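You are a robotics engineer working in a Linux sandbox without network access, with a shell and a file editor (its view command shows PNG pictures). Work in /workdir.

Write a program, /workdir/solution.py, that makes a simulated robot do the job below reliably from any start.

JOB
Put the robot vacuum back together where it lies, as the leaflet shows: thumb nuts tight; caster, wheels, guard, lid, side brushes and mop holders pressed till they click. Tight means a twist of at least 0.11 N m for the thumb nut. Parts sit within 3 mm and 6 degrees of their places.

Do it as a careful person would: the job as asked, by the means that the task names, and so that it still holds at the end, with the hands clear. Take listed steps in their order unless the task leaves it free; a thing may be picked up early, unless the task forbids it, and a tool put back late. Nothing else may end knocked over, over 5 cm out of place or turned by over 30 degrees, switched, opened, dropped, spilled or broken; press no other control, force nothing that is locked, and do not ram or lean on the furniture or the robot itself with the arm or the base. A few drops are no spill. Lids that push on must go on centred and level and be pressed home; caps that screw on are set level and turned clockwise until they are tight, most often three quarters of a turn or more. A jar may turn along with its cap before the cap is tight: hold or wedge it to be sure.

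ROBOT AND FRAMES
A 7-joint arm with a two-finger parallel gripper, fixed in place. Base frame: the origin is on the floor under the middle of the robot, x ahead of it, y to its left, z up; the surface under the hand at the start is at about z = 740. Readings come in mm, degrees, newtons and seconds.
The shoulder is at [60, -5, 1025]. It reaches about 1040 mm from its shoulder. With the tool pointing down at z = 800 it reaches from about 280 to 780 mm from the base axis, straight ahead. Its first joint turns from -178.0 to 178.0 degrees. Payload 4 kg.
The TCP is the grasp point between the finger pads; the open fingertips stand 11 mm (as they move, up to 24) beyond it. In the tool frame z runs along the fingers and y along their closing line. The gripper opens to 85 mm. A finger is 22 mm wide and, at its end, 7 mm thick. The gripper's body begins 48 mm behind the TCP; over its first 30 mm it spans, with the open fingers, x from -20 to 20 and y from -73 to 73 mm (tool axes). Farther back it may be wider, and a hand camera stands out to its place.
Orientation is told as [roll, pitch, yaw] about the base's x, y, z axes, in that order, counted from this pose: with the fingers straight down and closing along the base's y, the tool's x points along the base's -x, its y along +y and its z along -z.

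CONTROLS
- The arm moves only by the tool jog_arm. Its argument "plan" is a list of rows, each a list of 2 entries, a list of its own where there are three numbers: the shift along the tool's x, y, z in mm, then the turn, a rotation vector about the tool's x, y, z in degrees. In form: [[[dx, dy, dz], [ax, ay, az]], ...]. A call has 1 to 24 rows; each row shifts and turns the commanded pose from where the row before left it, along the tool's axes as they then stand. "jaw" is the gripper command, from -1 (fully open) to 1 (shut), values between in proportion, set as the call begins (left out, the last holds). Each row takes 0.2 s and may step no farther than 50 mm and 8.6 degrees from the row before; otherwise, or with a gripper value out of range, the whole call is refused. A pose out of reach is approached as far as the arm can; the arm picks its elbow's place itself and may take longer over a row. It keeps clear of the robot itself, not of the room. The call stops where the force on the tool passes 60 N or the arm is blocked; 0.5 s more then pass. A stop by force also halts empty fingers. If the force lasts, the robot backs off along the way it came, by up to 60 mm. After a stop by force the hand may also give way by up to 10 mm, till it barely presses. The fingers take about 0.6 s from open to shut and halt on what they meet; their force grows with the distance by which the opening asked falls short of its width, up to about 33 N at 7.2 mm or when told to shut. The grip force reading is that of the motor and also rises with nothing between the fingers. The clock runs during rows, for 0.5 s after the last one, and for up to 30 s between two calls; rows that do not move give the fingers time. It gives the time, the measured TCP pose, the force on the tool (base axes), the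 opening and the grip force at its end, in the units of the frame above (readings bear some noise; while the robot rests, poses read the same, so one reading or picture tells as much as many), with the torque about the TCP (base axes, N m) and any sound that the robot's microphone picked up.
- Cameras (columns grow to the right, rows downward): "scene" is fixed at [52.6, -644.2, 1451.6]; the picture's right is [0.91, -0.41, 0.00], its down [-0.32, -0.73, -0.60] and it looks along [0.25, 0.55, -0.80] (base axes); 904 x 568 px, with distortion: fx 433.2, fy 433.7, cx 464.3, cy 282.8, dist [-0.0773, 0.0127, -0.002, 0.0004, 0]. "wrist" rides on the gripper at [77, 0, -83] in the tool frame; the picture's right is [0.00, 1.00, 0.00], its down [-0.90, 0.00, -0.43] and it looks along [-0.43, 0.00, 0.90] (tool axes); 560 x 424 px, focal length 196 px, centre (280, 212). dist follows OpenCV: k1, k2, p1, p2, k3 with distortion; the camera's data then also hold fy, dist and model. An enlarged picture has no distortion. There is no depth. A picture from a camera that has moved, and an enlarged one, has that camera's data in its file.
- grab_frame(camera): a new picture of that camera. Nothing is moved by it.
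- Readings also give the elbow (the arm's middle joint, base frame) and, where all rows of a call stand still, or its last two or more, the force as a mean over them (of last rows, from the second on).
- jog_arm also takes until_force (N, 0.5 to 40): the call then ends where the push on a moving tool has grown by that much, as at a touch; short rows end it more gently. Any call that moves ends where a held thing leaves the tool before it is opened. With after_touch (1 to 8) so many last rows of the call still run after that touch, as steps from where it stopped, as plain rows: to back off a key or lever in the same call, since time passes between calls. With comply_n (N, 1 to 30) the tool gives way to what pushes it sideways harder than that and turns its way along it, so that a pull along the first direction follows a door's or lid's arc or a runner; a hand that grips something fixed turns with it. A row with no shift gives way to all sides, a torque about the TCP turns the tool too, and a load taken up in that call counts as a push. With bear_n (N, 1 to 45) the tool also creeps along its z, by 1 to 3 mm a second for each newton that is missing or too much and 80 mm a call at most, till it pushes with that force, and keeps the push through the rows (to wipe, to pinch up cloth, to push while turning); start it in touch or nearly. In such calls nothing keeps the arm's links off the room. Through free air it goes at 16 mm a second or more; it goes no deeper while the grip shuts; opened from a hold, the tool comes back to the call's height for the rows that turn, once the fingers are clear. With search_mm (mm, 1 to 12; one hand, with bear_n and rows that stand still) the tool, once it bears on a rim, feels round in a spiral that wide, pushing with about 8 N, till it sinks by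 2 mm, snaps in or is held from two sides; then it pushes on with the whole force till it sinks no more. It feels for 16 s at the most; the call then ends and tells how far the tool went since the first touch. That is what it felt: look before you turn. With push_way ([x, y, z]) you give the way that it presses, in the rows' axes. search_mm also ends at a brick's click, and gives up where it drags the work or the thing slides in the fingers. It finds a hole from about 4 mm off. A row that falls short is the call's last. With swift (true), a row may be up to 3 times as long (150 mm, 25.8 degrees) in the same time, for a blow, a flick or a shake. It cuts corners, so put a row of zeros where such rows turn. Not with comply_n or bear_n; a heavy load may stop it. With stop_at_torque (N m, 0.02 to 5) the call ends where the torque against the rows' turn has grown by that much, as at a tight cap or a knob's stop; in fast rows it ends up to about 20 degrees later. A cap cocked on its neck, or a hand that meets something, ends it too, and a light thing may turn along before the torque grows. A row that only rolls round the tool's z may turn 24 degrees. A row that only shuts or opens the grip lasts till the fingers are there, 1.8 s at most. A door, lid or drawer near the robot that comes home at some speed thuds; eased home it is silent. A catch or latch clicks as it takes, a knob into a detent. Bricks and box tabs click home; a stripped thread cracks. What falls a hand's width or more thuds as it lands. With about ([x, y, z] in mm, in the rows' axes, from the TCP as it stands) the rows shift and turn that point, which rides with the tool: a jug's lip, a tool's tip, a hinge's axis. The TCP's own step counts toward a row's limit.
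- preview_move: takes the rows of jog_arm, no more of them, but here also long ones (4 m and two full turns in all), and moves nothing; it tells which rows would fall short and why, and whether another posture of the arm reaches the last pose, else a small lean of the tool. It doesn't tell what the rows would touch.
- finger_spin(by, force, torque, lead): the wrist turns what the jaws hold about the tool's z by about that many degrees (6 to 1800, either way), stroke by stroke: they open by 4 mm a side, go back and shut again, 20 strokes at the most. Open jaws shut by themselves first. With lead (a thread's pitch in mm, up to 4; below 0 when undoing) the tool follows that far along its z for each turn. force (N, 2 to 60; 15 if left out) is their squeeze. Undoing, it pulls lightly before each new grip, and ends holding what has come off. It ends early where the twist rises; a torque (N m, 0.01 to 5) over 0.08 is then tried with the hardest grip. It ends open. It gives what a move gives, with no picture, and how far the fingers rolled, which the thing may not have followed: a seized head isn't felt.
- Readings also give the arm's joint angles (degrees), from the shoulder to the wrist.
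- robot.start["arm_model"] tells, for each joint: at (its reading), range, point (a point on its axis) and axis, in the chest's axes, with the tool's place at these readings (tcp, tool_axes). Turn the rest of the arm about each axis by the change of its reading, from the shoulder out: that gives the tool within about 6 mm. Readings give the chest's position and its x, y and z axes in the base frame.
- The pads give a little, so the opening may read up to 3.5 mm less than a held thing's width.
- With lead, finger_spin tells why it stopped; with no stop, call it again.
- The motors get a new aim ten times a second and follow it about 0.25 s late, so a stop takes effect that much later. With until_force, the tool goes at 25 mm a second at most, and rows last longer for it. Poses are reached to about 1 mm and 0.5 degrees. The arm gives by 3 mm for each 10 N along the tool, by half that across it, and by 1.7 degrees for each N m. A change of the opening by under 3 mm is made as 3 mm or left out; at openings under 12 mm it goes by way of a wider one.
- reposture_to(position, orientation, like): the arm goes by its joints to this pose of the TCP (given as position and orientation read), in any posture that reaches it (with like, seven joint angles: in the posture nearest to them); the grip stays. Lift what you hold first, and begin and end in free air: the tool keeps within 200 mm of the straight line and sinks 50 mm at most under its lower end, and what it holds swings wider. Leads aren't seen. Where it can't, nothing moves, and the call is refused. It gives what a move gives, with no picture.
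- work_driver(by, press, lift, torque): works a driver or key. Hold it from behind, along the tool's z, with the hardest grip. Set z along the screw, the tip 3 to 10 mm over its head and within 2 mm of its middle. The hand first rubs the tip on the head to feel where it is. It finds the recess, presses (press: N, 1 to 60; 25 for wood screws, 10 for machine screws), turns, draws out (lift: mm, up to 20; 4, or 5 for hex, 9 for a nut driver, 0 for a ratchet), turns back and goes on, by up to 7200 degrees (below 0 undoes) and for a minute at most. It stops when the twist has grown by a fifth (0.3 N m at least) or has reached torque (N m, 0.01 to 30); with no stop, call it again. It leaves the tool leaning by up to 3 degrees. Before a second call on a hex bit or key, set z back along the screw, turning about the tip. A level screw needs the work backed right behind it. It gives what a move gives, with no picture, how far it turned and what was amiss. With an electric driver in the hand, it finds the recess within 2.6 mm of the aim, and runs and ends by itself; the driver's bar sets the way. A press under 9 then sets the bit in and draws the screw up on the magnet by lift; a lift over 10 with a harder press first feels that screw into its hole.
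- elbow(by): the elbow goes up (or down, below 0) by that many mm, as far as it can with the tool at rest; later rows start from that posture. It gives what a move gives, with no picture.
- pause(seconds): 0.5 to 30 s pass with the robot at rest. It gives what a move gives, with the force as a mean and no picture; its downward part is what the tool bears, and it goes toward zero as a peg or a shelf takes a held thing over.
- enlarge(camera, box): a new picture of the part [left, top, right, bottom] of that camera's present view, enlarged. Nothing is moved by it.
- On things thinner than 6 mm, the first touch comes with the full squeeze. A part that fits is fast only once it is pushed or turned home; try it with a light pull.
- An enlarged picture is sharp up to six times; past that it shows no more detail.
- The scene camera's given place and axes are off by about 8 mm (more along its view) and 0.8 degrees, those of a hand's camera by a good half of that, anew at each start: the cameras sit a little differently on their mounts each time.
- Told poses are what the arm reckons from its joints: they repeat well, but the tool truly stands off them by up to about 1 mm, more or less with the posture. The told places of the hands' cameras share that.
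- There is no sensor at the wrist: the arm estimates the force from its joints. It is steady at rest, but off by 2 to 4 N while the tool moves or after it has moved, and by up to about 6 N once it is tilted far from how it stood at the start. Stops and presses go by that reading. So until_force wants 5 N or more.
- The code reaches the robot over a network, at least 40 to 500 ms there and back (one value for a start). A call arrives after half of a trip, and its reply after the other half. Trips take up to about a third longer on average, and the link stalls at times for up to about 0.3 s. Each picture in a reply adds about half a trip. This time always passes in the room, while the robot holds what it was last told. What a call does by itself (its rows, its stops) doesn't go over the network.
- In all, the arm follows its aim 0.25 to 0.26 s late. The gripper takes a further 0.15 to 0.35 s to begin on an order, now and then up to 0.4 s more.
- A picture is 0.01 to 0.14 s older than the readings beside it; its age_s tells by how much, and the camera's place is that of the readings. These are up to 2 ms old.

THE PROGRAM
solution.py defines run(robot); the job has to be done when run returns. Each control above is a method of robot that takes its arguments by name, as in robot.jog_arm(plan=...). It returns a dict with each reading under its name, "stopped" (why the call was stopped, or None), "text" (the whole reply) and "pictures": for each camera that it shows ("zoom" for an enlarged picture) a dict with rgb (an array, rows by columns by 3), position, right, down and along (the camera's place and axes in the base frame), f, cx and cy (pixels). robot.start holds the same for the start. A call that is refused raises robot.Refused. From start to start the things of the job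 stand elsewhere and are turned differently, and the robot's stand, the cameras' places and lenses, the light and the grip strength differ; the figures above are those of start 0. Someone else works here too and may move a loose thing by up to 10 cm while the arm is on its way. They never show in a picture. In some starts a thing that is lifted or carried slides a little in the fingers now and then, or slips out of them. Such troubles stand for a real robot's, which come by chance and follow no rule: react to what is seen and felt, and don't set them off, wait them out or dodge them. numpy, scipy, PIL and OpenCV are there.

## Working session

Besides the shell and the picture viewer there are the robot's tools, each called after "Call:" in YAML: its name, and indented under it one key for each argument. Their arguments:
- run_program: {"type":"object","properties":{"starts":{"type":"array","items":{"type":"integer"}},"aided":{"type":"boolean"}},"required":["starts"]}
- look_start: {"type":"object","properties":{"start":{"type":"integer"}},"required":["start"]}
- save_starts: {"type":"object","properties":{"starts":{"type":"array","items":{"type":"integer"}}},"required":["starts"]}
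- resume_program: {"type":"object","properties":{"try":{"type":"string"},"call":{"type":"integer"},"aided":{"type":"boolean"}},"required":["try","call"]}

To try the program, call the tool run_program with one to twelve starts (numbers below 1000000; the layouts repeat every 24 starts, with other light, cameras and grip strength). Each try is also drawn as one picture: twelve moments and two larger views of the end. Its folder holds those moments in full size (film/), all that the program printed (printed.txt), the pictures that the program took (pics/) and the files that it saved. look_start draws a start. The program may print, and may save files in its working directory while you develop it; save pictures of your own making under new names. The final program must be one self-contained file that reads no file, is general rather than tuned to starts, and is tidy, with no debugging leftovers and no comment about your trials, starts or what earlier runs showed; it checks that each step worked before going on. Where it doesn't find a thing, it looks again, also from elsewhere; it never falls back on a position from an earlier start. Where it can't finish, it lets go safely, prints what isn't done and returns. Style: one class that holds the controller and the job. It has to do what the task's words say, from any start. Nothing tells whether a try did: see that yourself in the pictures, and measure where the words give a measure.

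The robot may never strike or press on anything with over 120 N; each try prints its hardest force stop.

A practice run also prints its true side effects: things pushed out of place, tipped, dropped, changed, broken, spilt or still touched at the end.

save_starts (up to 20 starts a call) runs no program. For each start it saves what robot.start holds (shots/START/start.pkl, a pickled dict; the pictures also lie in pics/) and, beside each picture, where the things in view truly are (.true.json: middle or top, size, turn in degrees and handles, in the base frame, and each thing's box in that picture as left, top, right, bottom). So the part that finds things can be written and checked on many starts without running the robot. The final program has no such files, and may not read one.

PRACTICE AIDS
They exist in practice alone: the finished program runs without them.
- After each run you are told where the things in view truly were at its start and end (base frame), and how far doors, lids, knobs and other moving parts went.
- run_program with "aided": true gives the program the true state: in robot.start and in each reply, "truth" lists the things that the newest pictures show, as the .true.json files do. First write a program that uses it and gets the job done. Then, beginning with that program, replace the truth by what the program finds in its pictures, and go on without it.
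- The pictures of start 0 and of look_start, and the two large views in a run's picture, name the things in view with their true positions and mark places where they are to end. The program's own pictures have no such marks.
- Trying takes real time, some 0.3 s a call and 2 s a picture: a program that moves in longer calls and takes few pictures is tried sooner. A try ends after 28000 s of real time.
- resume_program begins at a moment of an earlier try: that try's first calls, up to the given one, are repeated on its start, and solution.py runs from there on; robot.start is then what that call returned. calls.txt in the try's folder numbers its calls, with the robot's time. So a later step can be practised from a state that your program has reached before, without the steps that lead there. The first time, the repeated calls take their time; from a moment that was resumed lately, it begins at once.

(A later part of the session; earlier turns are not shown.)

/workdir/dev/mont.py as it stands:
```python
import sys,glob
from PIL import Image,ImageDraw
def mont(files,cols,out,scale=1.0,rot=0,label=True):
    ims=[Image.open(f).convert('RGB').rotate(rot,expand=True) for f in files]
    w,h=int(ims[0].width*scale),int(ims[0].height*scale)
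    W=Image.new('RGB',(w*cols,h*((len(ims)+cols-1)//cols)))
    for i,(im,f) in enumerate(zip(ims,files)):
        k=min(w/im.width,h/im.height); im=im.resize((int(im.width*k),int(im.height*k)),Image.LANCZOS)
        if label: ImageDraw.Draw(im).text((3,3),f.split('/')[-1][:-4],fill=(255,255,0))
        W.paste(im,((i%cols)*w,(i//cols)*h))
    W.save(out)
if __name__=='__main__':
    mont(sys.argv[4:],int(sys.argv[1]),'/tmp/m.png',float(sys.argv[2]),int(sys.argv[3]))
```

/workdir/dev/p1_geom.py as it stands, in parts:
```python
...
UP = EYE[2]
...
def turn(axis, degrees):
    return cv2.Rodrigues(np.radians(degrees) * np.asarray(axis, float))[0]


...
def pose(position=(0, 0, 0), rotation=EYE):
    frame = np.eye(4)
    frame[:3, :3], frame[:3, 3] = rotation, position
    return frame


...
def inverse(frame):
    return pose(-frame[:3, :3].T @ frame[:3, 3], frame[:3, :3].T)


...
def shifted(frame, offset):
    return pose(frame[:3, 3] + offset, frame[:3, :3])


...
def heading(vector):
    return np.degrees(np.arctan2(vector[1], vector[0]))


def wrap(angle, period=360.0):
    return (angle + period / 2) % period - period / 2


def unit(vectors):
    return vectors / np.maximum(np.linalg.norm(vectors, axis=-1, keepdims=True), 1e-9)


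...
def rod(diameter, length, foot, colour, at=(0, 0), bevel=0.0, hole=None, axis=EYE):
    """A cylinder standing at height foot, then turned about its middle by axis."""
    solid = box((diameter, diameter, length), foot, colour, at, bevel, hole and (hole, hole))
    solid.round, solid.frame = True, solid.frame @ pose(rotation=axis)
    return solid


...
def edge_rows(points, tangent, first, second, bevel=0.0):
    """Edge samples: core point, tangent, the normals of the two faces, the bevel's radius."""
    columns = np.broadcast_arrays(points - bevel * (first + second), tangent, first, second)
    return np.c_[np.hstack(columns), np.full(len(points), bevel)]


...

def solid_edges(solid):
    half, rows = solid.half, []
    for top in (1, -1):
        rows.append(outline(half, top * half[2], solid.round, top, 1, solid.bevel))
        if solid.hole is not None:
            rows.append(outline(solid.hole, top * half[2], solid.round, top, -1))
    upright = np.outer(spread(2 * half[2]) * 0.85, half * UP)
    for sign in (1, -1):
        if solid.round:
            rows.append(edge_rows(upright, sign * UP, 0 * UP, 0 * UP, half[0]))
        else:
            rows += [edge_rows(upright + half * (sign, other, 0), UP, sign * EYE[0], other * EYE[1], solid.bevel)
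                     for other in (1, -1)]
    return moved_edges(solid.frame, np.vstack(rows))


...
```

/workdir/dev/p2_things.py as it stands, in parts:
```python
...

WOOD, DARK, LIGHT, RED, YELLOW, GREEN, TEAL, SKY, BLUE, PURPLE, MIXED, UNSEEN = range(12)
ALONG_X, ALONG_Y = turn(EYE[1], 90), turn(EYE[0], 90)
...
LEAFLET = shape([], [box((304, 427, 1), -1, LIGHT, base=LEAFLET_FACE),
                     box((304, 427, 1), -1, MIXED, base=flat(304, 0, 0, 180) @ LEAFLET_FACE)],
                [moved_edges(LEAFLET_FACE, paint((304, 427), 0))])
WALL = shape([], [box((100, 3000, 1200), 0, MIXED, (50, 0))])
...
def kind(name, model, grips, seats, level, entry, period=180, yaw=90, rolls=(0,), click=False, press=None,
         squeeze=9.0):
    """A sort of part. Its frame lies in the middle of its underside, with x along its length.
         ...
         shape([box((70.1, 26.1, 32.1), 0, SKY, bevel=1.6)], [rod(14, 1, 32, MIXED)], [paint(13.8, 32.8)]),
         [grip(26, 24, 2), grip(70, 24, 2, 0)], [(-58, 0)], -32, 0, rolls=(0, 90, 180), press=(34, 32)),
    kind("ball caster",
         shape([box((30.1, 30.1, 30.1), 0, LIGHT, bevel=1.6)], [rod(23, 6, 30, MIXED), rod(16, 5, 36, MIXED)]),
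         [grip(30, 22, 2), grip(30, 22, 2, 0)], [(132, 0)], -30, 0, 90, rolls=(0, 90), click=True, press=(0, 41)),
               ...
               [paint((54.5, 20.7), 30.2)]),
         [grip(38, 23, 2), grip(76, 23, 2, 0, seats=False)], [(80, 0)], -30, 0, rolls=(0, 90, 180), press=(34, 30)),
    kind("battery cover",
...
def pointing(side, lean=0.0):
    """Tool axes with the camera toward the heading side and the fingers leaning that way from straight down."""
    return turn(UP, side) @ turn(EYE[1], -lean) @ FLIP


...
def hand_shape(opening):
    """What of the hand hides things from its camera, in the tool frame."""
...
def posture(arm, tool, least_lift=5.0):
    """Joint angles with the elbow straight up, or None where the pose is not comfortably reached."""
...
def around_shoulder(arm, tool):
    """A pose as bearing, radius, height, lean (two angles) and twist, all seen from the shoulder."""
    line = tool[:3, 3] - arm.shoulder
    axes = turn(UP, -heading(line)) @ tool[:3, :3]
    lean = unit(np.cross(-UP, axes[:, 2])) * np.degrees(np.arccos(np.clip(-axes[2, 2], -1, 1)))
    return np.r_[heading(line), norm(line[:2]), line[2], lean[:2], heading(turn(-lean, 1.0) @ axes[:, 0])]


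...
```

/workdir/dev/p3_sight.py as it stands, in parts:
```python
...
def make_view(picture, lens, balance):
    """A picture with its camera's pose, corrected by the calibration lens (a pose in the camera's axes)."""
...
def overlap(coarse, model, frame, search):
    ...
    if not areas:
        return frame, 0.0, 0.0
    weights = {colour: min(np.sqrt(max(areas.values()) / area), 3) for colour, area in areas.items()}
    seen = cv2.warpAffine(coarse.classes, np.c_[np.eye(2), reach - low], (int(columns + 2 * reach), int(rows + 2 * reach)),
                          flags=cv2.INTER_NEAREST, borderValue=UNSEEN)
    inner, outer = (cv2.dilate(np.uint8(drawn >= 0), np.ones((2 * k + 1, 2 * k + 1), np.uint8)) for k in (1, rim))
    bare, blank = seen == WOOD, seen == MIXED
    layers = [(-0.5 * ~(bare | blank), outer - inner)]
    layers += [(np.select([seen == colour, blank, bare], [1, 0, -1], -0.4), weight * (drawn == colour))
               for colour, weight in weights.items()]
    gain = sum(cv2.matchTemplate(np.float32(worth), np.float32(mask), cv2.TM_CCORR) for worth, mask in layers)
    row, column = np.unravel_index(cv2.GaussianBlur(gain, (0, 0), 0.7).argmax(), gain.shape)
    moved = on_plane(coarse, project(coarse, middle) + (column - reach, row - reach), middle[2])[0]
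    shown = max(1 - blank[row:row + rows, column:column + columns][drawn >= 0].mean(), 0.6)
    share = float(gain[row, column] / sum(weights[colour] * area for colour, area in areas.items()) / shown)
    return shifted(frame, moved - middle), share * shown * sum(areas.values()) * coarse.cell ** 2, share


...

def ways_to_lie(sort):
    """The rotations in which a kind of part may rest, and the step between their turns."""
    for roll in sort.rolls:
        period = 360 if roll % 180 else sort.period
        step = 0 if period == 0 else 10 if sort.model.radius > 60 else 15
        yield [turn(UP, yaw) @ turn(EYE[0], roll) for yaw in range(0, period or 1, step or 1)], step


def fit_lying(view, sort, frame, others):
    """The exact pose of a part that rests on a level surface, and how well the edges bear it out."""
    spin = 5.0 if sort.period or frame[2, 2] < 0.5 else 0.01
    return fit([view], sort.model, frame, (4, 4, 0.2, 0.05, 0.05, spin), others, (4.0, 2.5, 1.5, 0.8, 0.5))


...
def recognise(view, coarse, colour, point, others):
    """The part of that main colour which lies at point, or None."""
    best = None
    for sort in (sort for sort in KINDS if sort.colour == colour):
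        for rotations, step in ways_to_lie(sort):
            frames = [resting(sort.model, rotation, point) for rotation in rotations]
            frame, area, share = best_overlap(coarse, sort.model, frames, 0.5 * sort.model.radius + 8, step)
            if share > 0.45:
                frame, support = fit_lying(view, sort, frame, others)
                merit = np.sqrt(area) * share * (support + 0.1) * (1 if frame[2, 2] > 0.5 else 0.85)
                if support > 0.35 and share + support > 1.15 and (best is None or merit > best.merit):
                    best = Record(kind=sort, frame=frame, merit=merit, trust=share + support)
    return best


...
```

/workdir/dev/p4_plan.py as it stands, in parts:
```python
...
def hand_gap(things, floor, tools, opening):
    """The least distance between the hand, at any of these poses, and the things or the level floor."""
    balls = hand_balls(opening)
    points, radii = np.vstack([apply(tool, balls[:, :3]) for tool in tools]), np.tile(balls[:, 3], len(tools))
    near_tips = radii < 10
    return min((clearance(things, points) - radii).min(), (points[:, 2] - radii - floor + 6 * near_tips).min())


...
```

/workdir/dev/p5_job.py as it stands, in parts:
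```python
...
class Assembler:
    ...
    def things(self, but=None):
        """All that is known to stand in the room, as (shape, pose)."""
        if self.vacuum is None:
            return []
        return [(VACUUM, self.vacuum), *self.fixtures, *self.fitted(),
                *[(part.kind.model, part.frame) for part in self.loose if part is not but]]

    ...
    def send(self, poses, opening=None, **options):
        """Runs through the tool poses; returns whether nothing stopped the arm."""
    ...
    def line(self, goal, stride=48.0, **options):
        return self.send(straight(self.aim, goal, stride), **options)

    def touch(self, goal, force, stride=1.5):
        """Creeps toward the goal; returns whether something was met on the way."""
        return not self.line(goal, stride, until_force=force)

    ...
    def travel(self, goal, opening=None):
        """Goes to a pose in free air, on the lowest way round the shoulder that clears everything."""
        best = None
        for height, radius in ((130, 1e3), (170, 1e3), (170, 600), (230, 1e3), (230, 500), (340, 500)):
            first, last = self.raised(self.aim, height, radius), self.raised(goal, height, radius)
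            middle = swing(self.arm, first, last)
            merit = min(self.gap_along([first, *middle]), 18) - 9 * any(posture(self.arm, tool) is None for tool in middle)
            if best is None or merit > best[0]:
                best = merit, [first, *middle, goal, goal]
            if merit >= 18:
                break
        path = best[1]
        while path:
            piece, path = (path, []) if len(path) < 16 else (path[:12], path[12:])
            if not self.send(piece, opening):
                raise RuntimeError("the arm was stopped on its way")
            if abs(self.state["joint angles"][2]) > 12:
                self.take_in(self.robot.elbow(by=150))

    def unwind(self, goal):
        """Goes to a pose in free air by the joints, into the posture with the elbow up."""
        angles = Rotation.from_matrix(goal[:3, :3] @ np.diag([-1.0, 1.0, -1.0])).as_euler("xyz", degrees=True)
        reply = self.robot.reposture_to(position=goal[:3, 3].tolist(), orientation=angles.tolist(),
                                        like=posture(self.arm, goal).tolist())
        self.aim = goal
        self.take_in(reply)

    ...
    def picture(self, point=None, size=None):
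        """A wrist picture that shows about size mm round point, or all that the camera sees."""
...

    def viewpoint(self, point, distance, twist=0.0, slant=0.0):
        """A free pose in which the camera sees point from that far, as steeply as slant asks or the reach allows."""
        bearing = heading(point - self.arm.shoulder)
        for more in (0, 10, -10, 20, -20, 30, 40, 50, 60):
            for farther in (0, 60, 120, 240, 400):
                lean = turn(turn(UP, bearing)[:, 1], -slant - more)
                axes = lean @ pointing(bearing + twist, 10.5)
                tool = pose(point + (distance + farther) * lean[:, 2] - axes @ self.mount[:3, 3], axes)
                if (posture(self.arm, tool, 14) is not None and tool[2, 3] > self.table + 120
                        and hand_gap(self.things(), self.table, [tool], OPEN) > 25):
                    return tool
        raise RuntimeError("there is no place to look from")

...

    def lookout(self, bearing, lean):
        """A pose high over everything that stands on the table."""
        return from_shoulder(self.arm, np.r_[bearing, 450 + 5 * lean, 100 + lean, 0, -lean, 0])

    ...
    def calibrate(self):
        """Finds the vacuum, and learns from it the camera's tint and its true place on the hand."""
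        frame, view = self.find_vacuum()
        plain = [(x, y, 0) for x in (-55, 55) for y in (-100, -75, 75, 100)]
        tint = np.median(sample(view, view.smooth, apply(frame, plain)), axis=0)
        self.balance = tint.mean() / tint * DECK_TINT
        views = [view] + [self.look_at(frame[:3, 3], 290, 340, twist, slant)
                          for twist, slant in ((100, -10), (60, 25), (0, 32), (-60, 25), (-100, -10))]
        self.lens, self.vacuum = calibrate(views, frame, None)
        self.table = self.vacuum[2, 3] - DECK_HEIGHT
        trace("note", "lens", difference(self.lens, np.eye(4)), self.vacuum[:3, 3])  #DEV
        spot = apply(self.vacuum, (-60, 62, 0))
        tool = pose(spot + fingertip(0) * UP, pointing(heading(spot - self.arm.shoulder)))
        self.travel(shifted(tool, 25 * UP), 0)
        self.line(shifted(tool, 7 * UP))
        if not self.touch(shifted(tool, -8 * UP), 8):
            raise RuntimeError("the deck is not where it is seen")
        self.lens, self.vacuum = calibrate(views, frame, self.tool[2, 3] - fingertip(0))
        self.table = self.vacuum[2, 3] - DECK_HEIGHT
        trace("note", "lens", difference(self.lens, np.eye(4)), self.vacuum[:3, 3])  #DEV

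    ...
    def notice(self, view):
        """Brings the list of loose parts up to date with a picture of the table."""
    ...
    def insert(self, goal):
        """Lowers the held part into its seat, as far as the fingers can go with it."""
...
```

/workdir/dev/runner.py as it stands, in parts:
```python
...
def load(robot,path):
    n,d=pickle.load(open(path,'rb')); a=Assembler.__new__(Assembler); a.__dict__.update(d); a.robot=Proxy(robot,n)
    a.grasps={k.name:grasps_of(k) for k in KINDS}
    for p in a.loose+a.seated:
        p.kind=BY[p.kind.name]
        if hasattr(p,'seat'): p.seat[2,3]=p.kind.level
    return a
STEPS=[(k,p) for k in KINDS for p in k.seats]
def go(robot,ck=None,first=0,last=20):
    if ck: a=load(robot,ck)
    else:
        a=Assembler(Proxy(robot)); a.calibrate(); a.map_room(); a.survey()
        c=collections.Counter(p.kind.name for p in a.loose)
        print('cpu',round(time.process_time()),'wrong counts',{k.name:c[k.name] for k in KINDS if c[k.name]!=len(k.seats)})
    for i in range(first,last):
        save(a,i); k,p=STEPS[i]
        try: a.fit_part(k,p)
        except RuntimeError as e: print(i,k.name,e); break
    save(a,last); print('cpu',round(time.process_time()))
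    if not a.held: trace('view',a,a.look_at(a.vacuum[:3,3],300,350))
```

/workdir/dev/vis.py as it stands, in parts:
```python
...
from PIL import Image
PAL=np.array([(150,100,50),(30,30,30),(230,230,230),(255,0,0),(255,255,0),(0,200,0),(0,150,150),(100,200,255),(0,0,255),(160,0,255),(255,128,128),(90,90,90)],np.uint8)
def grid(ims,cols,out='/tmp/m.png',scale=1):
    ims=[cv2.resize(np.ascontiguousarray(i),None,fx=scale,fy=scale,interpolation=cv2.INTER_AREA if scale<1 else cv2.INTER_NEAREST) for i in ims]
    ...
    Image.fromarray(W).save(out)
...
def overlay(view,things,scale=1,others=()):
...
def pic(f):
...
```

Call:
run_program:
  starts: [0]
  aided: true

```text
start 0: the program crashed; ended at 35 s after 16 calls; force stops 0; side effects: none; picture: runs/011_start0/film.png
truly, at the start (base frame, mm): robot vacuum middle [430.0, -80.0, 780.0], turned -90.0 degrees; battery pack middle [507.0, 142.0, 755.0], turned -31.0 degrees; battery cover middle [446.0, 338.0, 747.0], turned -84.0 degrees; brush roller middle [266.0, 226.0, 754.0], turned -103.0 degrees; water cartridge middle [392.0, -608.0, 756.0], turned -56.0 degrees; dust cassette middle [296.0, -310.0, 760.0], turned -91.0 degrees; foam filter middle [389.0, -320.0, 746.0], turned 67.0 degrees; pleated filter middle [333.0, -450.0, 747.0], turned -5.0 degrees; mop pad middle [626.0, -300.0, 747.0], turned -157.0 degrees; mop pad middle [585.0, -442.0, 747.0], turned 56.0 degrees; thumb nut middle [229.0, 49.0, 746.0], turned -86.0 degrees; thumb nut middle [524.0, 286.0, 746.0], turned 52.0 degrees; ball caster middle [355.0, 393.0, 755.0], turned -130.0 degrees; drive wheel middle [697.0, 163.0, 758.0], turned 22.0 degrees; drive wheel middle [584.0, 274.0, 758.0], turned 0.0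 degrees; roller guard middle [353.0, 226.0, 748.0], turned -89.0 degrees
truly, at the end (base frame, mm): robot vacuum middle [430.0, -80.0, 780.0], turned -90.0 degrees; battery pack middle [507.0, 142.0, 755.0], turned -31.0 degrees; battery cover middle [446.0, 338.0, 747.0], turned -84.0 degrees; brush roller middle [266.0, 226.0, 754.0], turned -103.0 degrees; water cartridge middle [392.0, -608.0, 756.0], turned -56.0 degrees; dust cassette middle [296.0, -310.0, 760.0], turned -91.0 degrees; foam filter middle [389.0, -320.0, 746.0], turned 67.0 degrees; pleated filter middle [333.0, -450.0, 747.0], turned -5.0 degrees; mop pad middle [626.0, -300.0, 747.0], turned -157.0 degrees; mop pad middle [585.0, -442.0, 747.0], turned 56.0 degrees; thumb nut middle [229.0, 49.0, 746.0], turned -86.0 degrees; thumb nut middle [524.0, 286.0, 746.0], turned 52.0 degrees; ball caster middle [355.0, 393.0, 755.0], turned -130.0 degrees; drive wheel middle [697.0, 163.0, 758.0], turned 22.0 degrees; drive wheel middle [584.0, 274.0, 758.0], turned 0.0 degrees; roller guard middle [353.0, 226.0, 748.0], turned -89.0 degrees
Traceback (most recent call last):
  File "solution.py", line 3, in run
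    def run(robot): go(robot,None,0,3)
                    ~~^^^^^^^^^^^^^^^^
  File "/workdir/dev/runner.py", line 26, in go
    a=Assembler(Proxy(robot)); a.calibrate(); a.map_room(); a.survey()
                               ~~~~~~~~~~~^^
  File "/workdir/dev/p5_job.py", line 193, in calibrate
    views = [view] + [self.look_at(frame[:3, 3], 290, 340, twist, slant)
                      ~~~~~~~~~~~~^^^^^^^^^^^^^^^^^^^^^^^^^^^^^^^^^^^^^^
  File "/workdir/dev/p5_job.py", line 165, in look_at
    self.travel(self.viewpoint(point, distance, twist, slant), OPEN)
    ~~~~~~~~~~~^^^^^^^^^^^^^^^^^^^^^^^^^^^^^^^^^^^^^^^^^^^^^^^^^^^^^
  File "/workdir/dev/p5_job.py", line 123, in travel
    raise RuntimeError("the arm was stopped on its way")
RuntimeError: the arm was stopped on its way
```

```bash
cd /workdir; cat runs/011_start0/log.txt; cat runs/011_start0/calls.txt
```

```text
   t8 [535.10 -0.00 1130.10] lean 5 F [0.00 -1.20 -0.70] w 85.10 0.00 j3 -1 j7 0 err 0.5  
   t11 [470.70 -90.20 1094.10] lean 9 F [-0.30 0.40 -0.20] w 85.10 0.00 j3 4 j7 2 err 0.3  
## vacuum 0.77
   t14 [464.90 -128.60 1026.00] lean 14 F [0.40 0.60 0.20] w 85.10 0.00 j3 -10 j7 75 err 0.7  
   t16 [461.60 -145.80 995.90] lean 16 F [-1.20 0.30 1.00] w 85.10 0.10 j3 -17 j7 107 err 0.5  
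   t17 [461.60 -145.80 996.10] lean 16 F [-1.10 0.30 1.00] w 85.10 0.10 j3 -17 j7 107 err 0.5  {'out of reach, approached as far as the arm can': 'row 1'}
   t20 [317.10 -238.60 989.40] lean 27 F [0.00 -0.80 0.40] w 85.10 0.00 j3 4 j7 66 err 0.6  
   t23 [161.20 -246.60 981.70] lean 39 F [-1.30 -0.80 -0.90] w 85.10 0.10 j3 28 j7 21 err 0.9  
   t24 [161.20 -247.10 981.50] lean 39 F [-1.50 -1.10 -2.00] w 85.10 0.10 j3 10 j7 14 err 0.4  {'out of reach, approached as far as the arm can': 'row 1'}
   t27 [51.60 -183.30 973.80] lean 52 F [0.50 -3.00 -0.50] w 85.10 0.00 j3 36 j7 -28 err 0.6  
   t28 [51.60 -183.50 973.70] lean 52 F [-0.20 -2.80 -0.10] w 85.10 0.00 j3 25 j7 -32 err 0.3  {'out of reach, approached as far as the arm can': 'row 1'}
   t31 [13.90 -88.80 966.20] lean 64 F [0.50 -2.70 -1.00] w 85.10 0.00 j3 51 j7 -69 err 0.6  
   t33 [13.60 -88.80 966.20] lean 64 F [-0.20 -2.40 -1.10] w 85.10 0.00 j3 17 j7 -89 err 0.5  {'out of reach, approached as far as the arm can': 'row 1'}
   t35 [17.90 -56.00 963.40] lean 69 F [0.90 -2.60 0.10] w 85.10 0.10 j3 28 j7 -102 err 15.9  {'out of reach, approached as far as the arm can': "row 5 (row 5: the arm would meet the robot's body; short by 5.0 mm and 4.0 degrees)"}
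1 8.3 s reposture_to
2 8.3 s enlarge
3 10.8 s jog_arm
4 10.8 s enlarge
5 13.9 s jog_arm
6 15.9 s jog_arm
7 16.7 s elbow
8 16.8 s enlarge
9 19.8 s jog_arm
10 22.7 s jog_arm
11 24.2 s elbow
12 27.2 s jog_arm
13 28.4 s elbow
14 31.3 s jog_arm
15 33.2 s elbow
16 34.8 s jog_arm
```

```bash
cd /workdir; python3 - <<'E'
s=open('/workdir/dev/p5_job.py').read()
old=s[s.index('    def viewpoint('):s.index('    def lookout(')]
new='''    def viewpoint(self, point, distance, twist=0.0):
        """A free pose in which the camera sees point from about that far, as steeply as the reach allows."""
        bearing = heading(point - self.arm.shoulder)
        choices = [(slant, farther) for slant in range(-40, 65, 5) for farther in (0, 60, 120, 240, 400)]
        for slant, farther in sorted(choices, key=lambda choice: abs(choice[0]) + choice[1] / 4):
            lean = turn(turn(UP, bearing)[:, 1], -slant)
            axes = lean @ pointing(bearing + twist, 10.5)
            tool = pose(point + (distance + farther) * lean[:, 2] - axes @ self.mount[:3, 3], axes)
            if (posture(self.arm, tool, 14) is not None and tool[2, 3] > self.table + 120
                    and around_shoulder(self.arm, tool)[1] > 260 and abs(wrap(heading(tool[:3, 3]) - bearing)) < 90
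                    and hand_gap(self.things(), self.table, [tool], OPEN) > 25):
                return tool
        raise RuntimeError("there is no place to look from")

    def look_at(self, point, distance, size, twist=0.0):
        self.travel(self.viewpoint(point, distance, twist), OPEN)
        return self.picture(point, size)

'''
s=s.replace(old,new)
s=s.replace('''[self.look_at(frame[:3, 3], 290, 340, twist, slant)
                          for twist, slant in ((100, -10), (60, 25), (0, 32), (-60, 25), (-100, -10))]''','''[self.look_at(frame[:3, 3], 260, 340, twist) for twist in (60, 120, 0, -60, -120)]''')
old=s[s.index('merit, [first, *middle, goal, goal]'):s.index('    def unwind')]
new='''merit, [first, *middle]
            if merit >= 18:
                break
        path = best[1]
        while path:
            piece, path = (path, []) if len(path) < 16 else (path[:12], path[12:])
            if not self.send(piece, opening):
                raise RuntimeError("the arm was stopped on its way")
            if abs(self.state["joint angles"][2]) > 22 and posture(self.arm, self.aim) is not None:
                self.unwind(self.aim)
        if not self.send([goal, goal]):
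            raise RuntimeError("the arm was stopped on its way")

'''
s=s.replace(old,new)
s=s.replace("self.lens, self.vacuum = calibrate(views, frame, None)","self.lens, self.vacuum = calibrate(views, frame, None)")
s=s.replace('''self.travel(shifted(tool, 25 * UP), 0)
        self.line(shifted(tool, 7 * UP))
        if not self.touch(shifted(tool, -8 * UP), 8):''','''self.travel(shifted(tool, 16 * UP), 0)
        if not self.touch(shifted(tool, -16 * UP), 8):''')
open('/workdir/dev/p5_job.py','w').write(s)
s=open('/workdir/dev/runner.py').read()
s=s.replace("def go(robot","def go(*a,**k):\n    try: go2(*a,**k)\n    except Exception: print(traceback.format_exc()[-700:])\ndef go2(robot")
open('/workdir/dev/runner.py','w').write(s)
E
```

```text
(no output)
```

Call:
run_program:
  starts: [0]
  aided: true

```text
start 0: the program ran to its end; ended at 309 s after 213 calls; force stops 0; side effects: none; picture: runs/012_start0/film.png
truly, at the start (base frame, mm): robot vacuum middle [430.0, -80.0, 780.0], turned -90.0 degrees; battery pack middle [507.0, 142.0, 755.0], turned -31.0 degrees; battery cover middle [446.0, 338.0, 747.0], turned -84.0 degrees; brush roller middle [266.0, 226.0, 754.0], turned -103.0 degrees; water cartridge middle [392.0, -608.0, 756.0], turned -56.0 degrees; dust cassette middle [296.0, -310.0, 760.0], turned -91.0 degrees; foam filter middle [389.0, -320.0, 746.0], turned 67.0 degrees; pleated filter middle [333.0, -450.0, 747.0], turned -5.0 degrees; mop pad middle [626.0, -300.0, 747.0], turned -157.0 degrees; mop pad middle [585.0, -442.0, 747.0], turned 56.0 degrees; thumb nut middle [229.0, 49.0, 746.0], turned -86.0 degrees; thumb nut middle [524.0, 286.0, 746.0], turned 52.0 degrees; ball caster middle [355.0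, 393.0, 755.0], turned -130.0 degrees; drive wheel middle [697.0, 163.0, 758.0], turned 22.0 degrees; drive wheel middle [584.0, 274.0, 758.0], turned 0.0 degrees; roller guard middle [353.0, 226.0, 748.0], turned -89.0 degrees
truly, at the end (base frame, mm): robot vacuum middle [430.0, -80.0, 780.0], turned -90.0 degrees; battery pack middle [510.0, -80.0, 790.0], turned -90.0 degrees; battery cover middle [446.0, 338.0, 747.0], turned -84.0 degrees; brush roller middle [266.0, 226.0, 754.0], turned -103.0 degrees; water cartridge middle [372.0, -80.0, 800.0], turned -90.0 degrees; dust cassette middle [296.0, -310.0, 760.0], turned -91.0 degrees; foam filter middle [389.0, -320.0, 746.0], turned 67.0 degrees; pleated filter middle [333.0, -450.0, 747.0], turned -5.0 degrees; mop pad middle [626.0, -300.0, 747.0], turned -157.0 degrees; mop pad middle [585.0, -442.0, 747.0], turned 56.0 degrees; thumb nut middle [229.0, 49.0, 746.0], turned -86.0 degrees; thumb nut middle [524.0, 286.0, 746.0], turned 52.0 degrees; ball caster middle [320.0, 460.0, 755.0], turned 90.0 degrees; drive wheel middle [697.0, 163.0, 758.0], turned 22.0 degrees; drive wheel middle [584.0, 274.0, 758.0], turned 0.0 degrees; roller guard middle [353.0, 226.0, 748.0], turned -89.0 degrees
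cpu 15 wrong counts {'battery cover': 2, 'foam filter': 2, 'pleated filter': 0, 'drive wheel': 1}
cpu 16
```

```bash
cd /workdir; cat > dev/lg.sh <<'E'
#!/bin/bash
# compact log: notes only
grep -h '##\|stopped\|sound\|reach' $1/log.txt | cut -c1-${2:-200}
E
chmod +x dev/lg.sh; grep '## lens\|## leaf' runs/012_start0/log.txt; sed -n '/checkpoint 0/,$p' runs/012_start0/log.txt | cut -c1-330 | head -120
```

```text
## lens [-2.51 -0.47 -1.39 -0.14 0.27 -0.08] [430.00 -79.40 806.47]
## lens [-2.50 -0.68 -0.77 -0.14 0.27 -0.08] [429.93 -79.39 805.82]
## leaflet [690.49 -154.74 739.65] 2.07 0.81 0.67 [919.93 -779.39 919.93 820.61 204.93 820.61 204.93 -779.39]
#### checkpoint 0 call 103
   t156 [658.80 -29.80 965.40] lean 20 F [1.00 -0.60 -0.60] w 85.10 0.10 j3 -1 j7 2 err 1.2  
   t160 [349.30 -525.30 910.70] lean 0 F [-0.40 0.40 0.20] w 85.10 0.10 j3 14 j7 12 err 1.7  
   t162 [392.00 -607.30 857.70] lean 0 F [-0.10 -0.10 -1.10] w 85.10 0.00 j3 13 j7 10 err 1.3  
   view 19
## move water cartridge final True tilt 0 skew 0
   t164 [392.80 -606.90 808.20] lean 0 F [0.50 0.30 -0.20] w 38.40 0.00 j3 13 j7 10 err 0.7  
   t166 [392.40 -606.80 782.00] lean 0 F [-0.90 -0.70 1.80] w 38.40 0.00 j3 13 j7 10 err 0.5  
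   t168 [392.40 -606.90 782.20] lean 0 F [-0.80 -0.80 2.00] w 25.80 27.10 j3 13 j7 10 err 0.7  
## gripped water cartridge 26 25.80 27.10
   t169 [392.20 -606.90 827.30] lean 0 F [-0.10 -0.40 0.20] w 25.80 27.80 j3 13 j7 10 err 0.8  
   t172 [451.70 -250.80 880.90] lean 0 F [-0.70 -0.60 0.10] w 25.80 27.50 j3 19 j7 -33 err 1.5  
   t174 [371.80 -79.60 887.00] lean 0 F [0.80 0.00 0.40] w 25.80 27.70 j3 22 j7 -66 err 1.0  
   t176 [371.70 -79.10 885.90] lean 0 F [-0.50 -0.30 -1.30] w 25.80 27.60 j3 4 j7 -74 err 0.5  
   t177 [371.50 -79.10 885.80] lean 0 F [-0.50 -0.30 -1.30] w 25.80 27.60 j3 4 j7 -74 err 0.6  
## hold [0.62 0.53 0.51 0.10 0.89 0.13] 0.97
   view 20
## vacuum [0.26 0.13 -0.06 0.00 0.00 0.00] 0.90
   view 21
   t178 [372.80 -79.40 853.80] lean 1 F [0.10 -0.20 0.50] w 25.80 27.30 j3 1 j7 -72 err 0.6  
   t179 [373.00 -79.40 853.80] lean 1 F [-0.50 -0.20 0.00] w 25.80 27.30 j3 1 j7 -72 err 0.6  
## hold [-0.07 0.01 0.12 -0.03 -0.11 -0.08] 0.95
   view 22
## vacuum [0.13 0.09 -0.02 0.00 -0.00 -0.01] 0.94
   view 23
   t180 [372.90 -79.10 851.50] lean 1 F [-0.60 1.00 0.10] w 25.80 27.20 j3 1 j7 -73 err 0.7  
   t184 [372.60 -79.10 831.90] lean 1 F [-0.50 0.20 0.60] w 25.80 27.20 j3 1 j7 -73 err 1.1  
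## lowered -16.64 -17.05
   t185 [372.60 -79.20 831.00] lean 1 F [0.10 -0.40 -0.10] w 36.10 0.10 j3 1 j7 -73 err 0.6  
   t186 [373.10 -79.40 881.90] lean 0 F [-0.70 -0.10 -1.30] w 36.10 0.10 j3 2 j7 -73 err 1.0  
   t190 [372.40 -79.10 874.70] lean 0 F [0.30 0.10 -0.20] w 32.70 0.00 j3 -20 j7 4 err 0.3  
   t190 [372.30 -78.90 859.00] lean 0 F [0.20 0.20 0.10] w 32.70 0.00 j3 -19 j7 3 err 0.4  
   t193 [371.70 -78.50 839.10] lean 0 F [-0.70 0.40 1.20] w 32.70 0.00 j3 -17 j7 2 err 22.3 stopped in row 11: the force on the tool changed by as much as was asked; the commanded pose now lies on the row's line, as far along as the tool got {'stopped in row 11': "the force on the tool changed by as much as was asked; the comman
## pushed 10.29 time: 193.1
position: [371.7, -78.5, 839.1]
orientation: [-0.1, -0.1, 180.0]
ft_force: [-0.7, 0.4, 1.2]
moment: [-0.11, -0.14, 0.13]
grip_width: 32.7
finger_force: 0.0
joint angles: [-28.1, 23.1, -17.4, 125.8, 12.3, 32.8, 1.6]
elbow: [200.8, -82.0, 1412.9]
joints allow a turn about the tool's z of: [260.0, -240.0]
chest position: [0.1, 0.1, 1024.6]
chest axes: [[1.0, 0.0, 0.0], [0.0, 1.0, 0.0], [0.0, 0.0, 1.0]]
stopped in row 11: the force on the tool changed by as much as was asked; the commanded pose now lies on the row's line, as far along as the tool got
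   t194 [372.80 -79.50 875.10] lean 0 F [0.50 -0.30 -1.10] w 32.70 0.10 j3 -19 j7 4 err 0.7  
#### checkpoint 1 call 129
   t198 [455.80 122.50 872.20] lean 31 F [-0.60 -0.90 0.20] w 85.10 0.00 j3 -50 j7 63 err 0.6  
   t201 [455.20 122.90 872.20] lean 31 F [-2.30 -0.90 -0.30] w 85.10 0.10 j3 -0 j7 97 err 0.5  
   t203 [406.80 356.50 869.40] lean 60 F [-1.00 -0.10 2.60] w 85.10 0.10 j3 -24 j7 132 err 0.5  
   t205 [406.90 357.30 870.00] lean 60 F [-1.20 0.90 1.30] w 85.10 0.20 j3 -3 j7 142 err 0.6  
   t206 [406.80 357.00 812.10] lean 60 F [-1.20 1.30 1.50] w 85.10 0.20 j3 -4 j7 145 err 0.5  
   view 24
## move ball caster final False tilt -30 skew 0
   t208 [393.80 367.80 772.20] lean 60 F [-1.30 1.20 1.10] w 41.40 0.10 j3 -4 j7 148 err 0.6  
   t210 [378.10 382.50 760.70] lean 60 F [-0.20 -0.40 4.20] w 42.20 0.50 j3 -5 j7 148 err 1.9  
   t212 [377.30 382.80 761.40] lean 60 F [-1.30 0.50 6.90] w 31.90 32.30 j3 -5 j7 148 err 2.3  
## gripped ball caster 30 31.90 32.30
   t213 [376.60 382.00 804.00] lean 60 F [-0.20 1.00 1.30] w 31.90 32.20 j3 -4 j7 146 err 0.5  
   t216 [337.90 443.70 869.60] lean 20 F [0.00 0.90 -0.50] w 31.50 30.80 j3 23 j7 59 err 0.8  
   t218 [337.80 444.20 869.70] lean 20 F [0.60 0.50 -0.90] w 31.50 30.40 j3 -1 j7 49 err 0.8  
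   t220 [321.00 465.40 870.30] lean 30 F [3.60 -0.40 -0.30] w 31.50 30.70 j3 9 j7 26 err 1.0  
   t221 [319.80 465.60 825.10] lean 30 F [1.20 1.20 0.00] w 31.50 30.40 j3 8 j7 25 err 0.8  
## hold [0.03 0.22 -0.01 0.04 -0.21 -0.06] 0.34
   view 25
   t222 [320.10 464.90 789.40] lean 30 F [1.10 -0.20 6.00] w 31.50 30.70 j3 8 j7 24 err 2.7  
   t223 [320.10 465.00 789.40] lean 30 F [1.40 -0.10 2.20] w 31.50 30.40 j3 8 j7 24 err 11.7 stopped in row 4: the force on the tool changed by as much as was asked; the commanded pose now lies on the row's line, as far along as the tool got {'stopped in row 4': "the force on the tool changed by as much as was asked; the command
   t225 [320.10 465.10 789.40] lean 30 F [1.50 0.30 1.30] w 42.20 0.00 j3 8 j7 24 err 0.1  
   t226 [319.80 482.90 835.30] lean 30 F [0.80 0.40 -1.50] w 42.20 0.00 j3 8 j7 24 err 0.8  
   t228 [319.90 460.10 869.50] lean 0 F [0.00 1.30 -1.20] w 85.10 0.00 j3 1 j7 30 err 0.5  
   t229 [320.50 459.90 853.70] lean 0 F [-0.10 0.00 -0.80] w 85.10 0.10 j3 1 j7 30 err 0.8  
   view 26
## move ball caster final True tilt 0 skew 0
   t231 [325.20 459.70 805.10] lean 0 F [-0.30 -0.40 1.20] w 42.60 0.00 j3 0 j7 31 err 0.6  
   t233 [325.10 459.30 779.00] lean 0 F [-0.40 0.50 1.30] w 42.60 0.10 j3 1 j7 32 err 0.4  
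   t234 [324.90 459.50 781.00] lean 0 F [-1.00 0.00 2.50] w 38.80 32.50 j3 1 j7 32 err 1.8  
## gripped ball caster 30 38.80 32.50
   t236 [325.20 459.00 824.20] lean 0 F [1.00 -0.30 0.00] w 21.30 0.10 j3 1 j7 32 err 0.4 stopped in row 3: the held thing left the tool; the commanded pose is now the measured one {'stopped in row 3': 'the held thing left the tool; the commanded pose is now the measured one'}
   t239 [567.30 83.90 880.10] lean 0 F [0.60 0.80 -0.50] w 21.30 0.00 j3 19 j7 26 err 0.9  
   t240 [562.80 -79.00 883.80] lean 0 F [-0.10 0.20 0.60] w 21.30 0.10 j3 24 j7 23 err 1.0  
   t242 [562.00 -78.70 882.70] lean 0 F [0.70 0.00 -1.10] w 21.30 0.20 j3 -0 j7 9 err 0.6  
   t243 [561.90 -78.60 882.40] lean 0 F [0.70 -0.10 -1.10] w 21.30 0.10 j3 -0 j7 9 err 0.9  
## hold [0.63 -0.76 -0.07 -0.13 1.41 -0.34] 0.33
   view 27
## vacuum [-0.22 -0.32 -0.04 0.00 0.00 0.01] 1.00
   view 28
   t244 [563.20 -80.30 850.50] lean 1 F [0.20 -0.70 -0.90] w 21.30 0.00 j3 -0 j7 9 err 0.7  
   t245 [561.50 -80.40 849.50] lean 1 F [0.40 0.10 -0.10] w 21.30 0.10 j3 0 j7 9 err 0.8  
   t246 [562.90 -80.20 849.30] lean 2 F [0.40 0.80 -1.20] w 21.30 0.00 j3 -0 j7 9 err 0.8  
   t247 [562.10 -80.70 850.20] lean 1 F [1.20 0.20 -0.10] w 21.30 0.00 j3 0 j7 9 err 0.6  
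   t248 [562.70 -79.50 850.30] lean 1 F [0.40 -0.50 -0.40] w 21.30 0.00 j3 0 j7 9 err 0.9  
## hold [2.65 -0.24 0.54 -0.01 -0.73 -0.12] 0.51
   view 29
## vacuum [0.01 0.17 0.01 -0.00 0.00 0.01] 1.00
   view 30
   t249 [559.60 -81.00 848.20] lean 1 F [-0.70 0.60 -1.50] w 21.30 0.00 j3 -0 j7 9 err 0.2  
   t250 [558.60 -80.40 848.40] lean 1 F [0.10 0.20 -0.10] w 21.30 0.00 j3 -0 j7 9 err 0.8  
   t251 [560.00 -80.60 848.30] lean 1 F [-0.70 -0.50 -0.20] w 21.30 0.00 j3 0 j7 9 err 0.4  
   t252 [559.30 -79.50 848.30] lean 1 F [-0.60 0.50 1.10] w 21.30 0.00 j3 -0 j7 9 err 0.5  
   t253 [558.70 -80.80 848.20] lean 1 F [1.10 0.60 0.10] w 21.30 0.10 j3 -0 j7 9 err 0.7  
   t256 [559.50 -81.00 831.60] lean 1 F [0.20 -0.70 0.60] w 21.30 0.10 j3 -0 j7 9 err 0.6  
## lowered -13.78 -13.66
   t257 [559.40 -81.00 831.60] lean 1 F [0.10 -0.80 0.60] w 49.00 0.10 j3 -0 j7 9 err 0.6  
   t259 [559.20 -81.20 882.60] lean 1 F [-1.20 0.40 -0.20] w 49.00 0.10 j3 -0 j7 9 err 0.8  
   t260 [561.90 -78.60 885.00] lean 0 F [-1.10 -0.20 -1.40] w 0.00 26.50 j3 -0 j7 9 err 0.8  
   t261 [561.80 -79.80 868.40] lean 0 F [-0.40 -0.70 0.90] w 0.00 26.50 j3 -0 j7 9 err 0.8  
   t265 [561.70 -79.10 827.40] lean 0 F [-0.30 1.30 0.80] w 0.00 26.30 j3 -0 j7 9 err 1.4  
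## pushed -13.29 time: 264.9
position: [561.7, -79.1, 827.4]
orientation: [0.0, -0.1, 179.8]
ft_force: [-0.3, 1.3, 0.8]
moment: [-0.24, -0.04, 0.04]
grip_width: 0.0
finger_force: 26.3
joint angles: [-9.2, 40.4, -0.1, 91.0, 0.1, 48.6, 8.9]
elbow: [327.9, -49.0, 1345.1]
joints allow a turn about the tool's z of: [230.0, -210.0]
chest position: [0.1, 0.1, 1024.6]
chest axes: [[1.0, 0.0, 0.0], [0.0, 1.0, 0.0], [0.0, 0.0, 1.0]]
```

```bash
cd /workdir/runs/012_start0; python3 /workdir/dev/mont.py 3 1 0 v019.jpg v022.jpg v023.jpg v024.jpg v025.jpg v026.jpg
```

```text
(no output)
```

View /tmp/m.png

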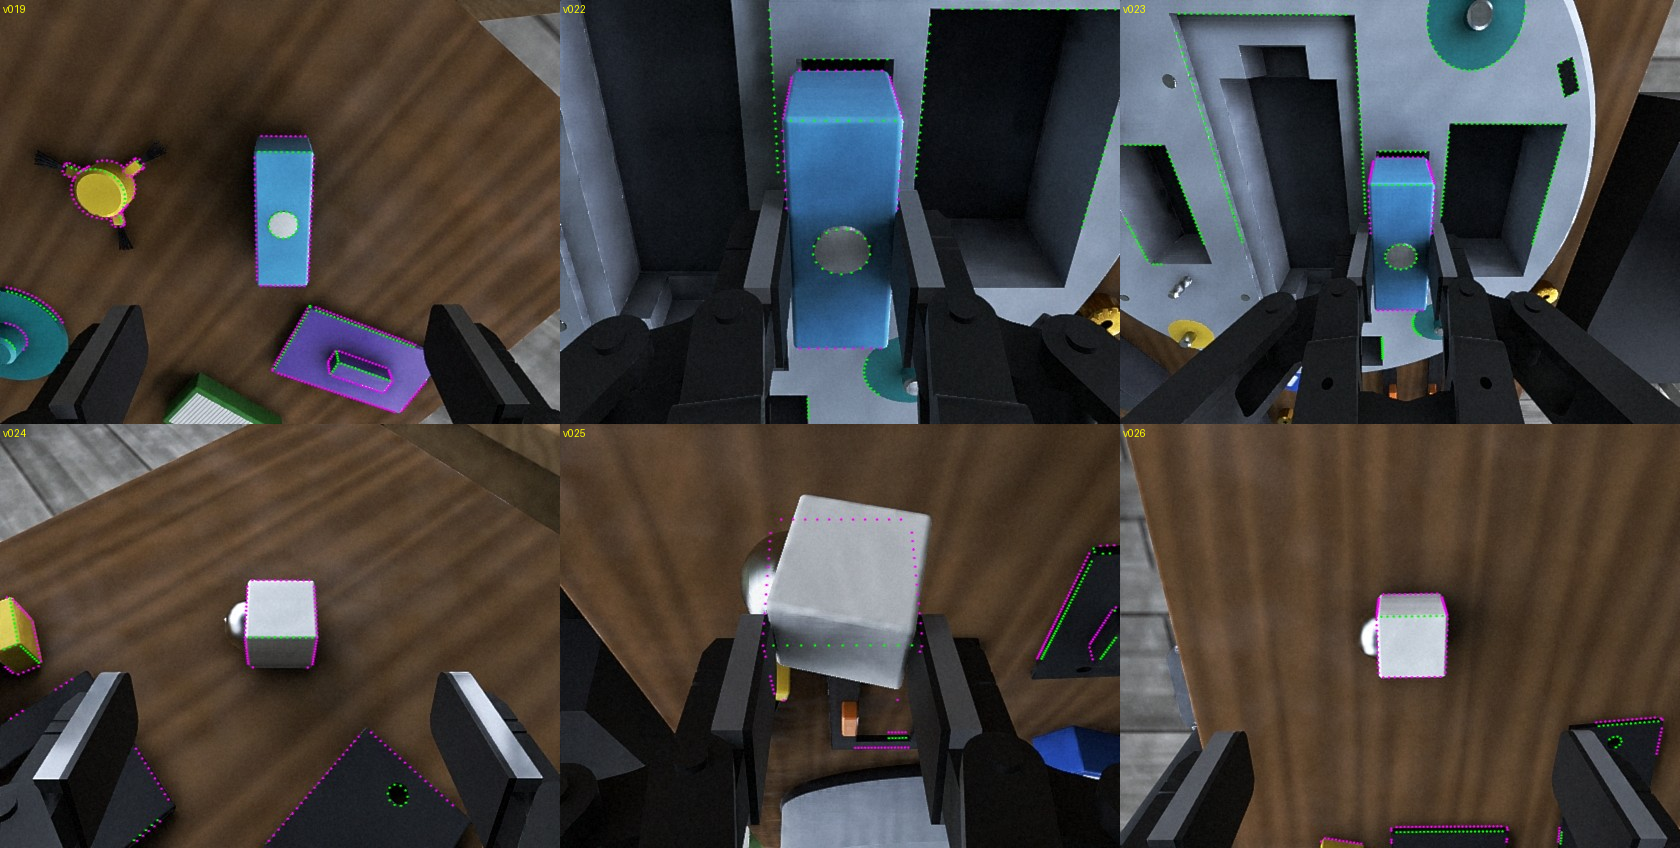

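```bash
cd /workdir; python3 - <<'E'
s=open('/workdir/dev/p1_geom.py').read()
s=s.replace('''def solid_edges(''','''def ball_edges(radius, height):
    """Edge samples that lie on a ball's outline from wherever it is seen."""
    tangents = unit(np.array([way for way in np.ndindex(3, 3, 3) if way != (1, 1, 1)]) - 1.0)
    tangents = np.vstack([tangents @ turn((1, 2, 3), degrees) for degrees in (0, 8)])
    return edge_rows(np.tile(height * UP, (len(tangents), 1)), tangents, 0 * UP, 0 * UP, radius)


def solid_edges(''')
open('/workdir/dev/p1_geom.py','w').write(s)
s=open('/workdir/dev/p2_things.py').read()
s=s.replace("[rod(23, 6, 30, MIXED), rod(16, 5, 36, MIXED)])","[rod(21, 6, 30, STEEL), rod(14, 4, 36, STEEL)],\n               [ball_edges(12, 29)])")
s=s.replace("PURPLE, MIXED, UNSEEN = range(12)","PURPLE, STEEL, MIXED, UNSEEN = range(13)")
s=s.replace("[(-58, 0)], -32, 0","[(-58, 0)], -22, 0").replace("[(80, 0)], -30, 0","[(80, 0)], -31, 0")
open('/workdir/dev/p2_things.py','w').write(s)
s=open('/workdir/dev/p3_sight.py').read()
s=s.replace('''    layers += [(np.select([seen == colour, blank, bare], [1, 0, -1], -0.4), weight * (drawn == colour))
               for colour, weight in weights.items()]''','''    for colour, weight in weights.items():
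        worths = (0, -0.4, 1) if colour == STEEL else (0, -1, -0.4)
        layers.append((np.select([seen == colour, blank, bare], [1, *worths[:2]], worths[2]), weight * (drawn == colour)))''')
s=s.replace("            if share > 0.45:\n                frame, support = fit_lying(view, sort, frame, others)\n","            if share > 0.35:\n                frame, support = fit_lying(view, sort, frame, others)\n                DEBUG(sort, frame, area, share, support)  #DEV\n")
s=s.replace("def ways_to_lie","DEBUG = lambda *a: None  #DEV\ndef ways_to_lie")
open('/workdir/dev/p3_sight.py','w').write(s)
s=open('/workdir/dev/vis.py').read()
s=s.replace("(160,0,255),(255,128,128)","(160,0,255),(0,0,0),(255,128,128)")
open('/workdir/dev/vis.py','w').write(s)
E
cat > dev/replay.py <<'E'
import sys,os,time; sys.path.insert(0,'/workdir/dev'); os.makedirs('/tmp/rp',exist_ok=True); os.chdir('/tmp/rp')
from vis import *
from runner import *
import p3_sight,p5_job
class Dummy: start={}; Refused=KeyError
def world(run,ck='0'):
    a=load(Dummy(),f'/workdir/runs/{run}/ck_{ck}.pkl')
    a.fixtures=[(LEAFLET if len(m.edges) else WALL,f) for m,f in a.fixtures]
    return a
def view_of(a,p,opening=85):
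    v=make_view(p,a.lens,a.balance); v.tool=v.told@inverse(a.mount); v.hand=[(hand_shape(opening),v.tool)]; return v
def tiles(run,a):
    return [pic(f) for f in sorted(glob.glob(f'/workdir/runs/{run}/pics/*_zoom.png')) if int(os.path.basename(f)[:3])<=a.robot.n+1][13:]
E
cat > /tmp/a.py <<'E'
import sys; sys.path.insert(0,'/workdir/dev')
from replay import *
run='012_start0'; a=world(run); a.loose=[]
def dbg(k,f,ar,sh,sup):
    if k.name.split()[-1] in sys.argv[1:]: print('   ',k.name,f[:2,3].round(),round(f[2,2]),round(heading(f[:3,0])),round(ar),round(sh,2),round(sup,2))
p3_sight.DEBUG=dbg; ims=[]
for i,p in enumerate(tiles(run,a)):
    v=view_of(a,p); print(i,end=' '); a.notice(v); ims.append(tracer.overlay(v,a.things()))
print([(p.kind.name,p.frame[:2,3].round().tolist(),round(p.trust,2)) for p in a.loose])
grid(ims,5,scale=.7)
E
python3 /tmp/a.py filter caster wheel cover
```

```text
0     battery cover [ 895. -753.] 1 1 3056 0.87 0.29
    foam filter [ 876. -749.] 1 1 2971 0.91 0.41
    drive wheel [ 872. -758.] 1 139 1604 0.67 0.23
    drive wheel [ 875. -728.] 0 0 2698 0.75 0.33
1     battery cover [ 609. -755.] 1 0 6199 0.91 0.33
    foam filter [ 638. -751.] 1 -3 3618 0.87 0.22
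    drive wheel [ 627. -748.] 1 0 3421 0.65 0.28
    drive wheel [ 627. -731.] 0 1 3889 0.75 0.19
    ball caster [ 436. -755.] 1 67 785 0.57 0.26
    ball caster [ 424. -756.] 0 93 857 0.53 0.33
    ball caster [ 696. -771.] 0 -126 585 0.4 0.26
2     pleated filter [ 333. -449.] 1 -5 2424 0.86 0.6
    battery cover [ 389. -772.] 1 0 4357 0.81 0.28
    foam filter [ 418. -768.] 1 0 2596 0.85 0.35
    drive wheel [ 399. -765.] 1 0 2091 0.55 0.26
    drive wheel [ 385. -747.] 0 0 2530 0.53 0.24
    drive wheel [ 263. -772.] 0 -122 1925 0.5 0.17
    ball caster [ 232. -751.] 1 4 1179 0.71 0.05
    ball caster [ 231. -766.] 0 177 1478 0.81 0.12
3     foam filter [ 388. -318.] 1 68 3275 0.97 0.92
    drive wheel [ 391. -315.] 1 73 1953 0.51 0.28
4     ball caster [ 604. -452.] 0 -157 589 0.37 0.37
    ball caster [ 632. -309.] 1 53 592 0.43 0.21
    ball caster [ 644. -289.] 0 -26 660 0.43 0.3
5 6     battery cover [685. 168.] 1 113 2892 0.59 0.41
    foam filter [685. 160.] 1 112 2232 0.78 0.45
    drive wheel [682. 164.] 1 113 2493 0.73 0.32
    drive wheel [667. 152.] 0 112 3291 0.7 0.72
7 8 9     ball caster [358. 398.] 1 50 2122 0.65 0.6
    ball caster [346. 407.] 0 51 2630 0.74 0.66
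10     battery cover [573. 270.] 1 89 2669 0.36 0.32
    foam filter [570. 273.] 1 89 3222 0.82 0.51
    drive wheel [569. 275.] 1 89 3459 0.76 0.37
    drive wheel [552. 275.] 0 90 4264 0.68 0.84
    battery cover [445. 338.] 1 95 5691 0.97 0.69
    foam filter [446. 357.] 1 96 3205 0.93 0.26
    drive wheel [451. 343.] 1 93 3194 0.7 0.3
[('foam filter', [876.0, -749.0], 1.32), ('water cartridge', [392.0, -607.0], 1.87), ('side brush', [575.0, -610.0], 1.13), ('side brush', [473.0, -562.0], 1.22), ('cassette lid', [287.0, -542.0], 1.9), ('mop holder', [483.0, -432.0], 1.89), ('dust cassette', [296.0, -309.0], 1.91), ('mop holder', [505.0, -299.0], 1.68), ('foam filter', [388.0, -318.0], 1.48), ('mop pad', [585.0, -442.0], 1.5), ('mop pad', [626.0, -299.0], 1.61), ('drive wheel', [667.0, 152.0], 1.52), ('battery pack', [506.0, 142.0], 1.82), ('brush roller', [266.0, 226.0], 1.7), ('thumb nut', [221.0, 49.0], 1.4), ('roller guard', [353.0, 226.0], 1.5), ('ball caster', [346.0, 407.0], 1.52), ('thumb nut', [523.0, 286.0], 1.46), ('drive wheel', [552.0, 275.0], 1.53), ('battery cover', [445.0, 338.0], 1.66)]
```

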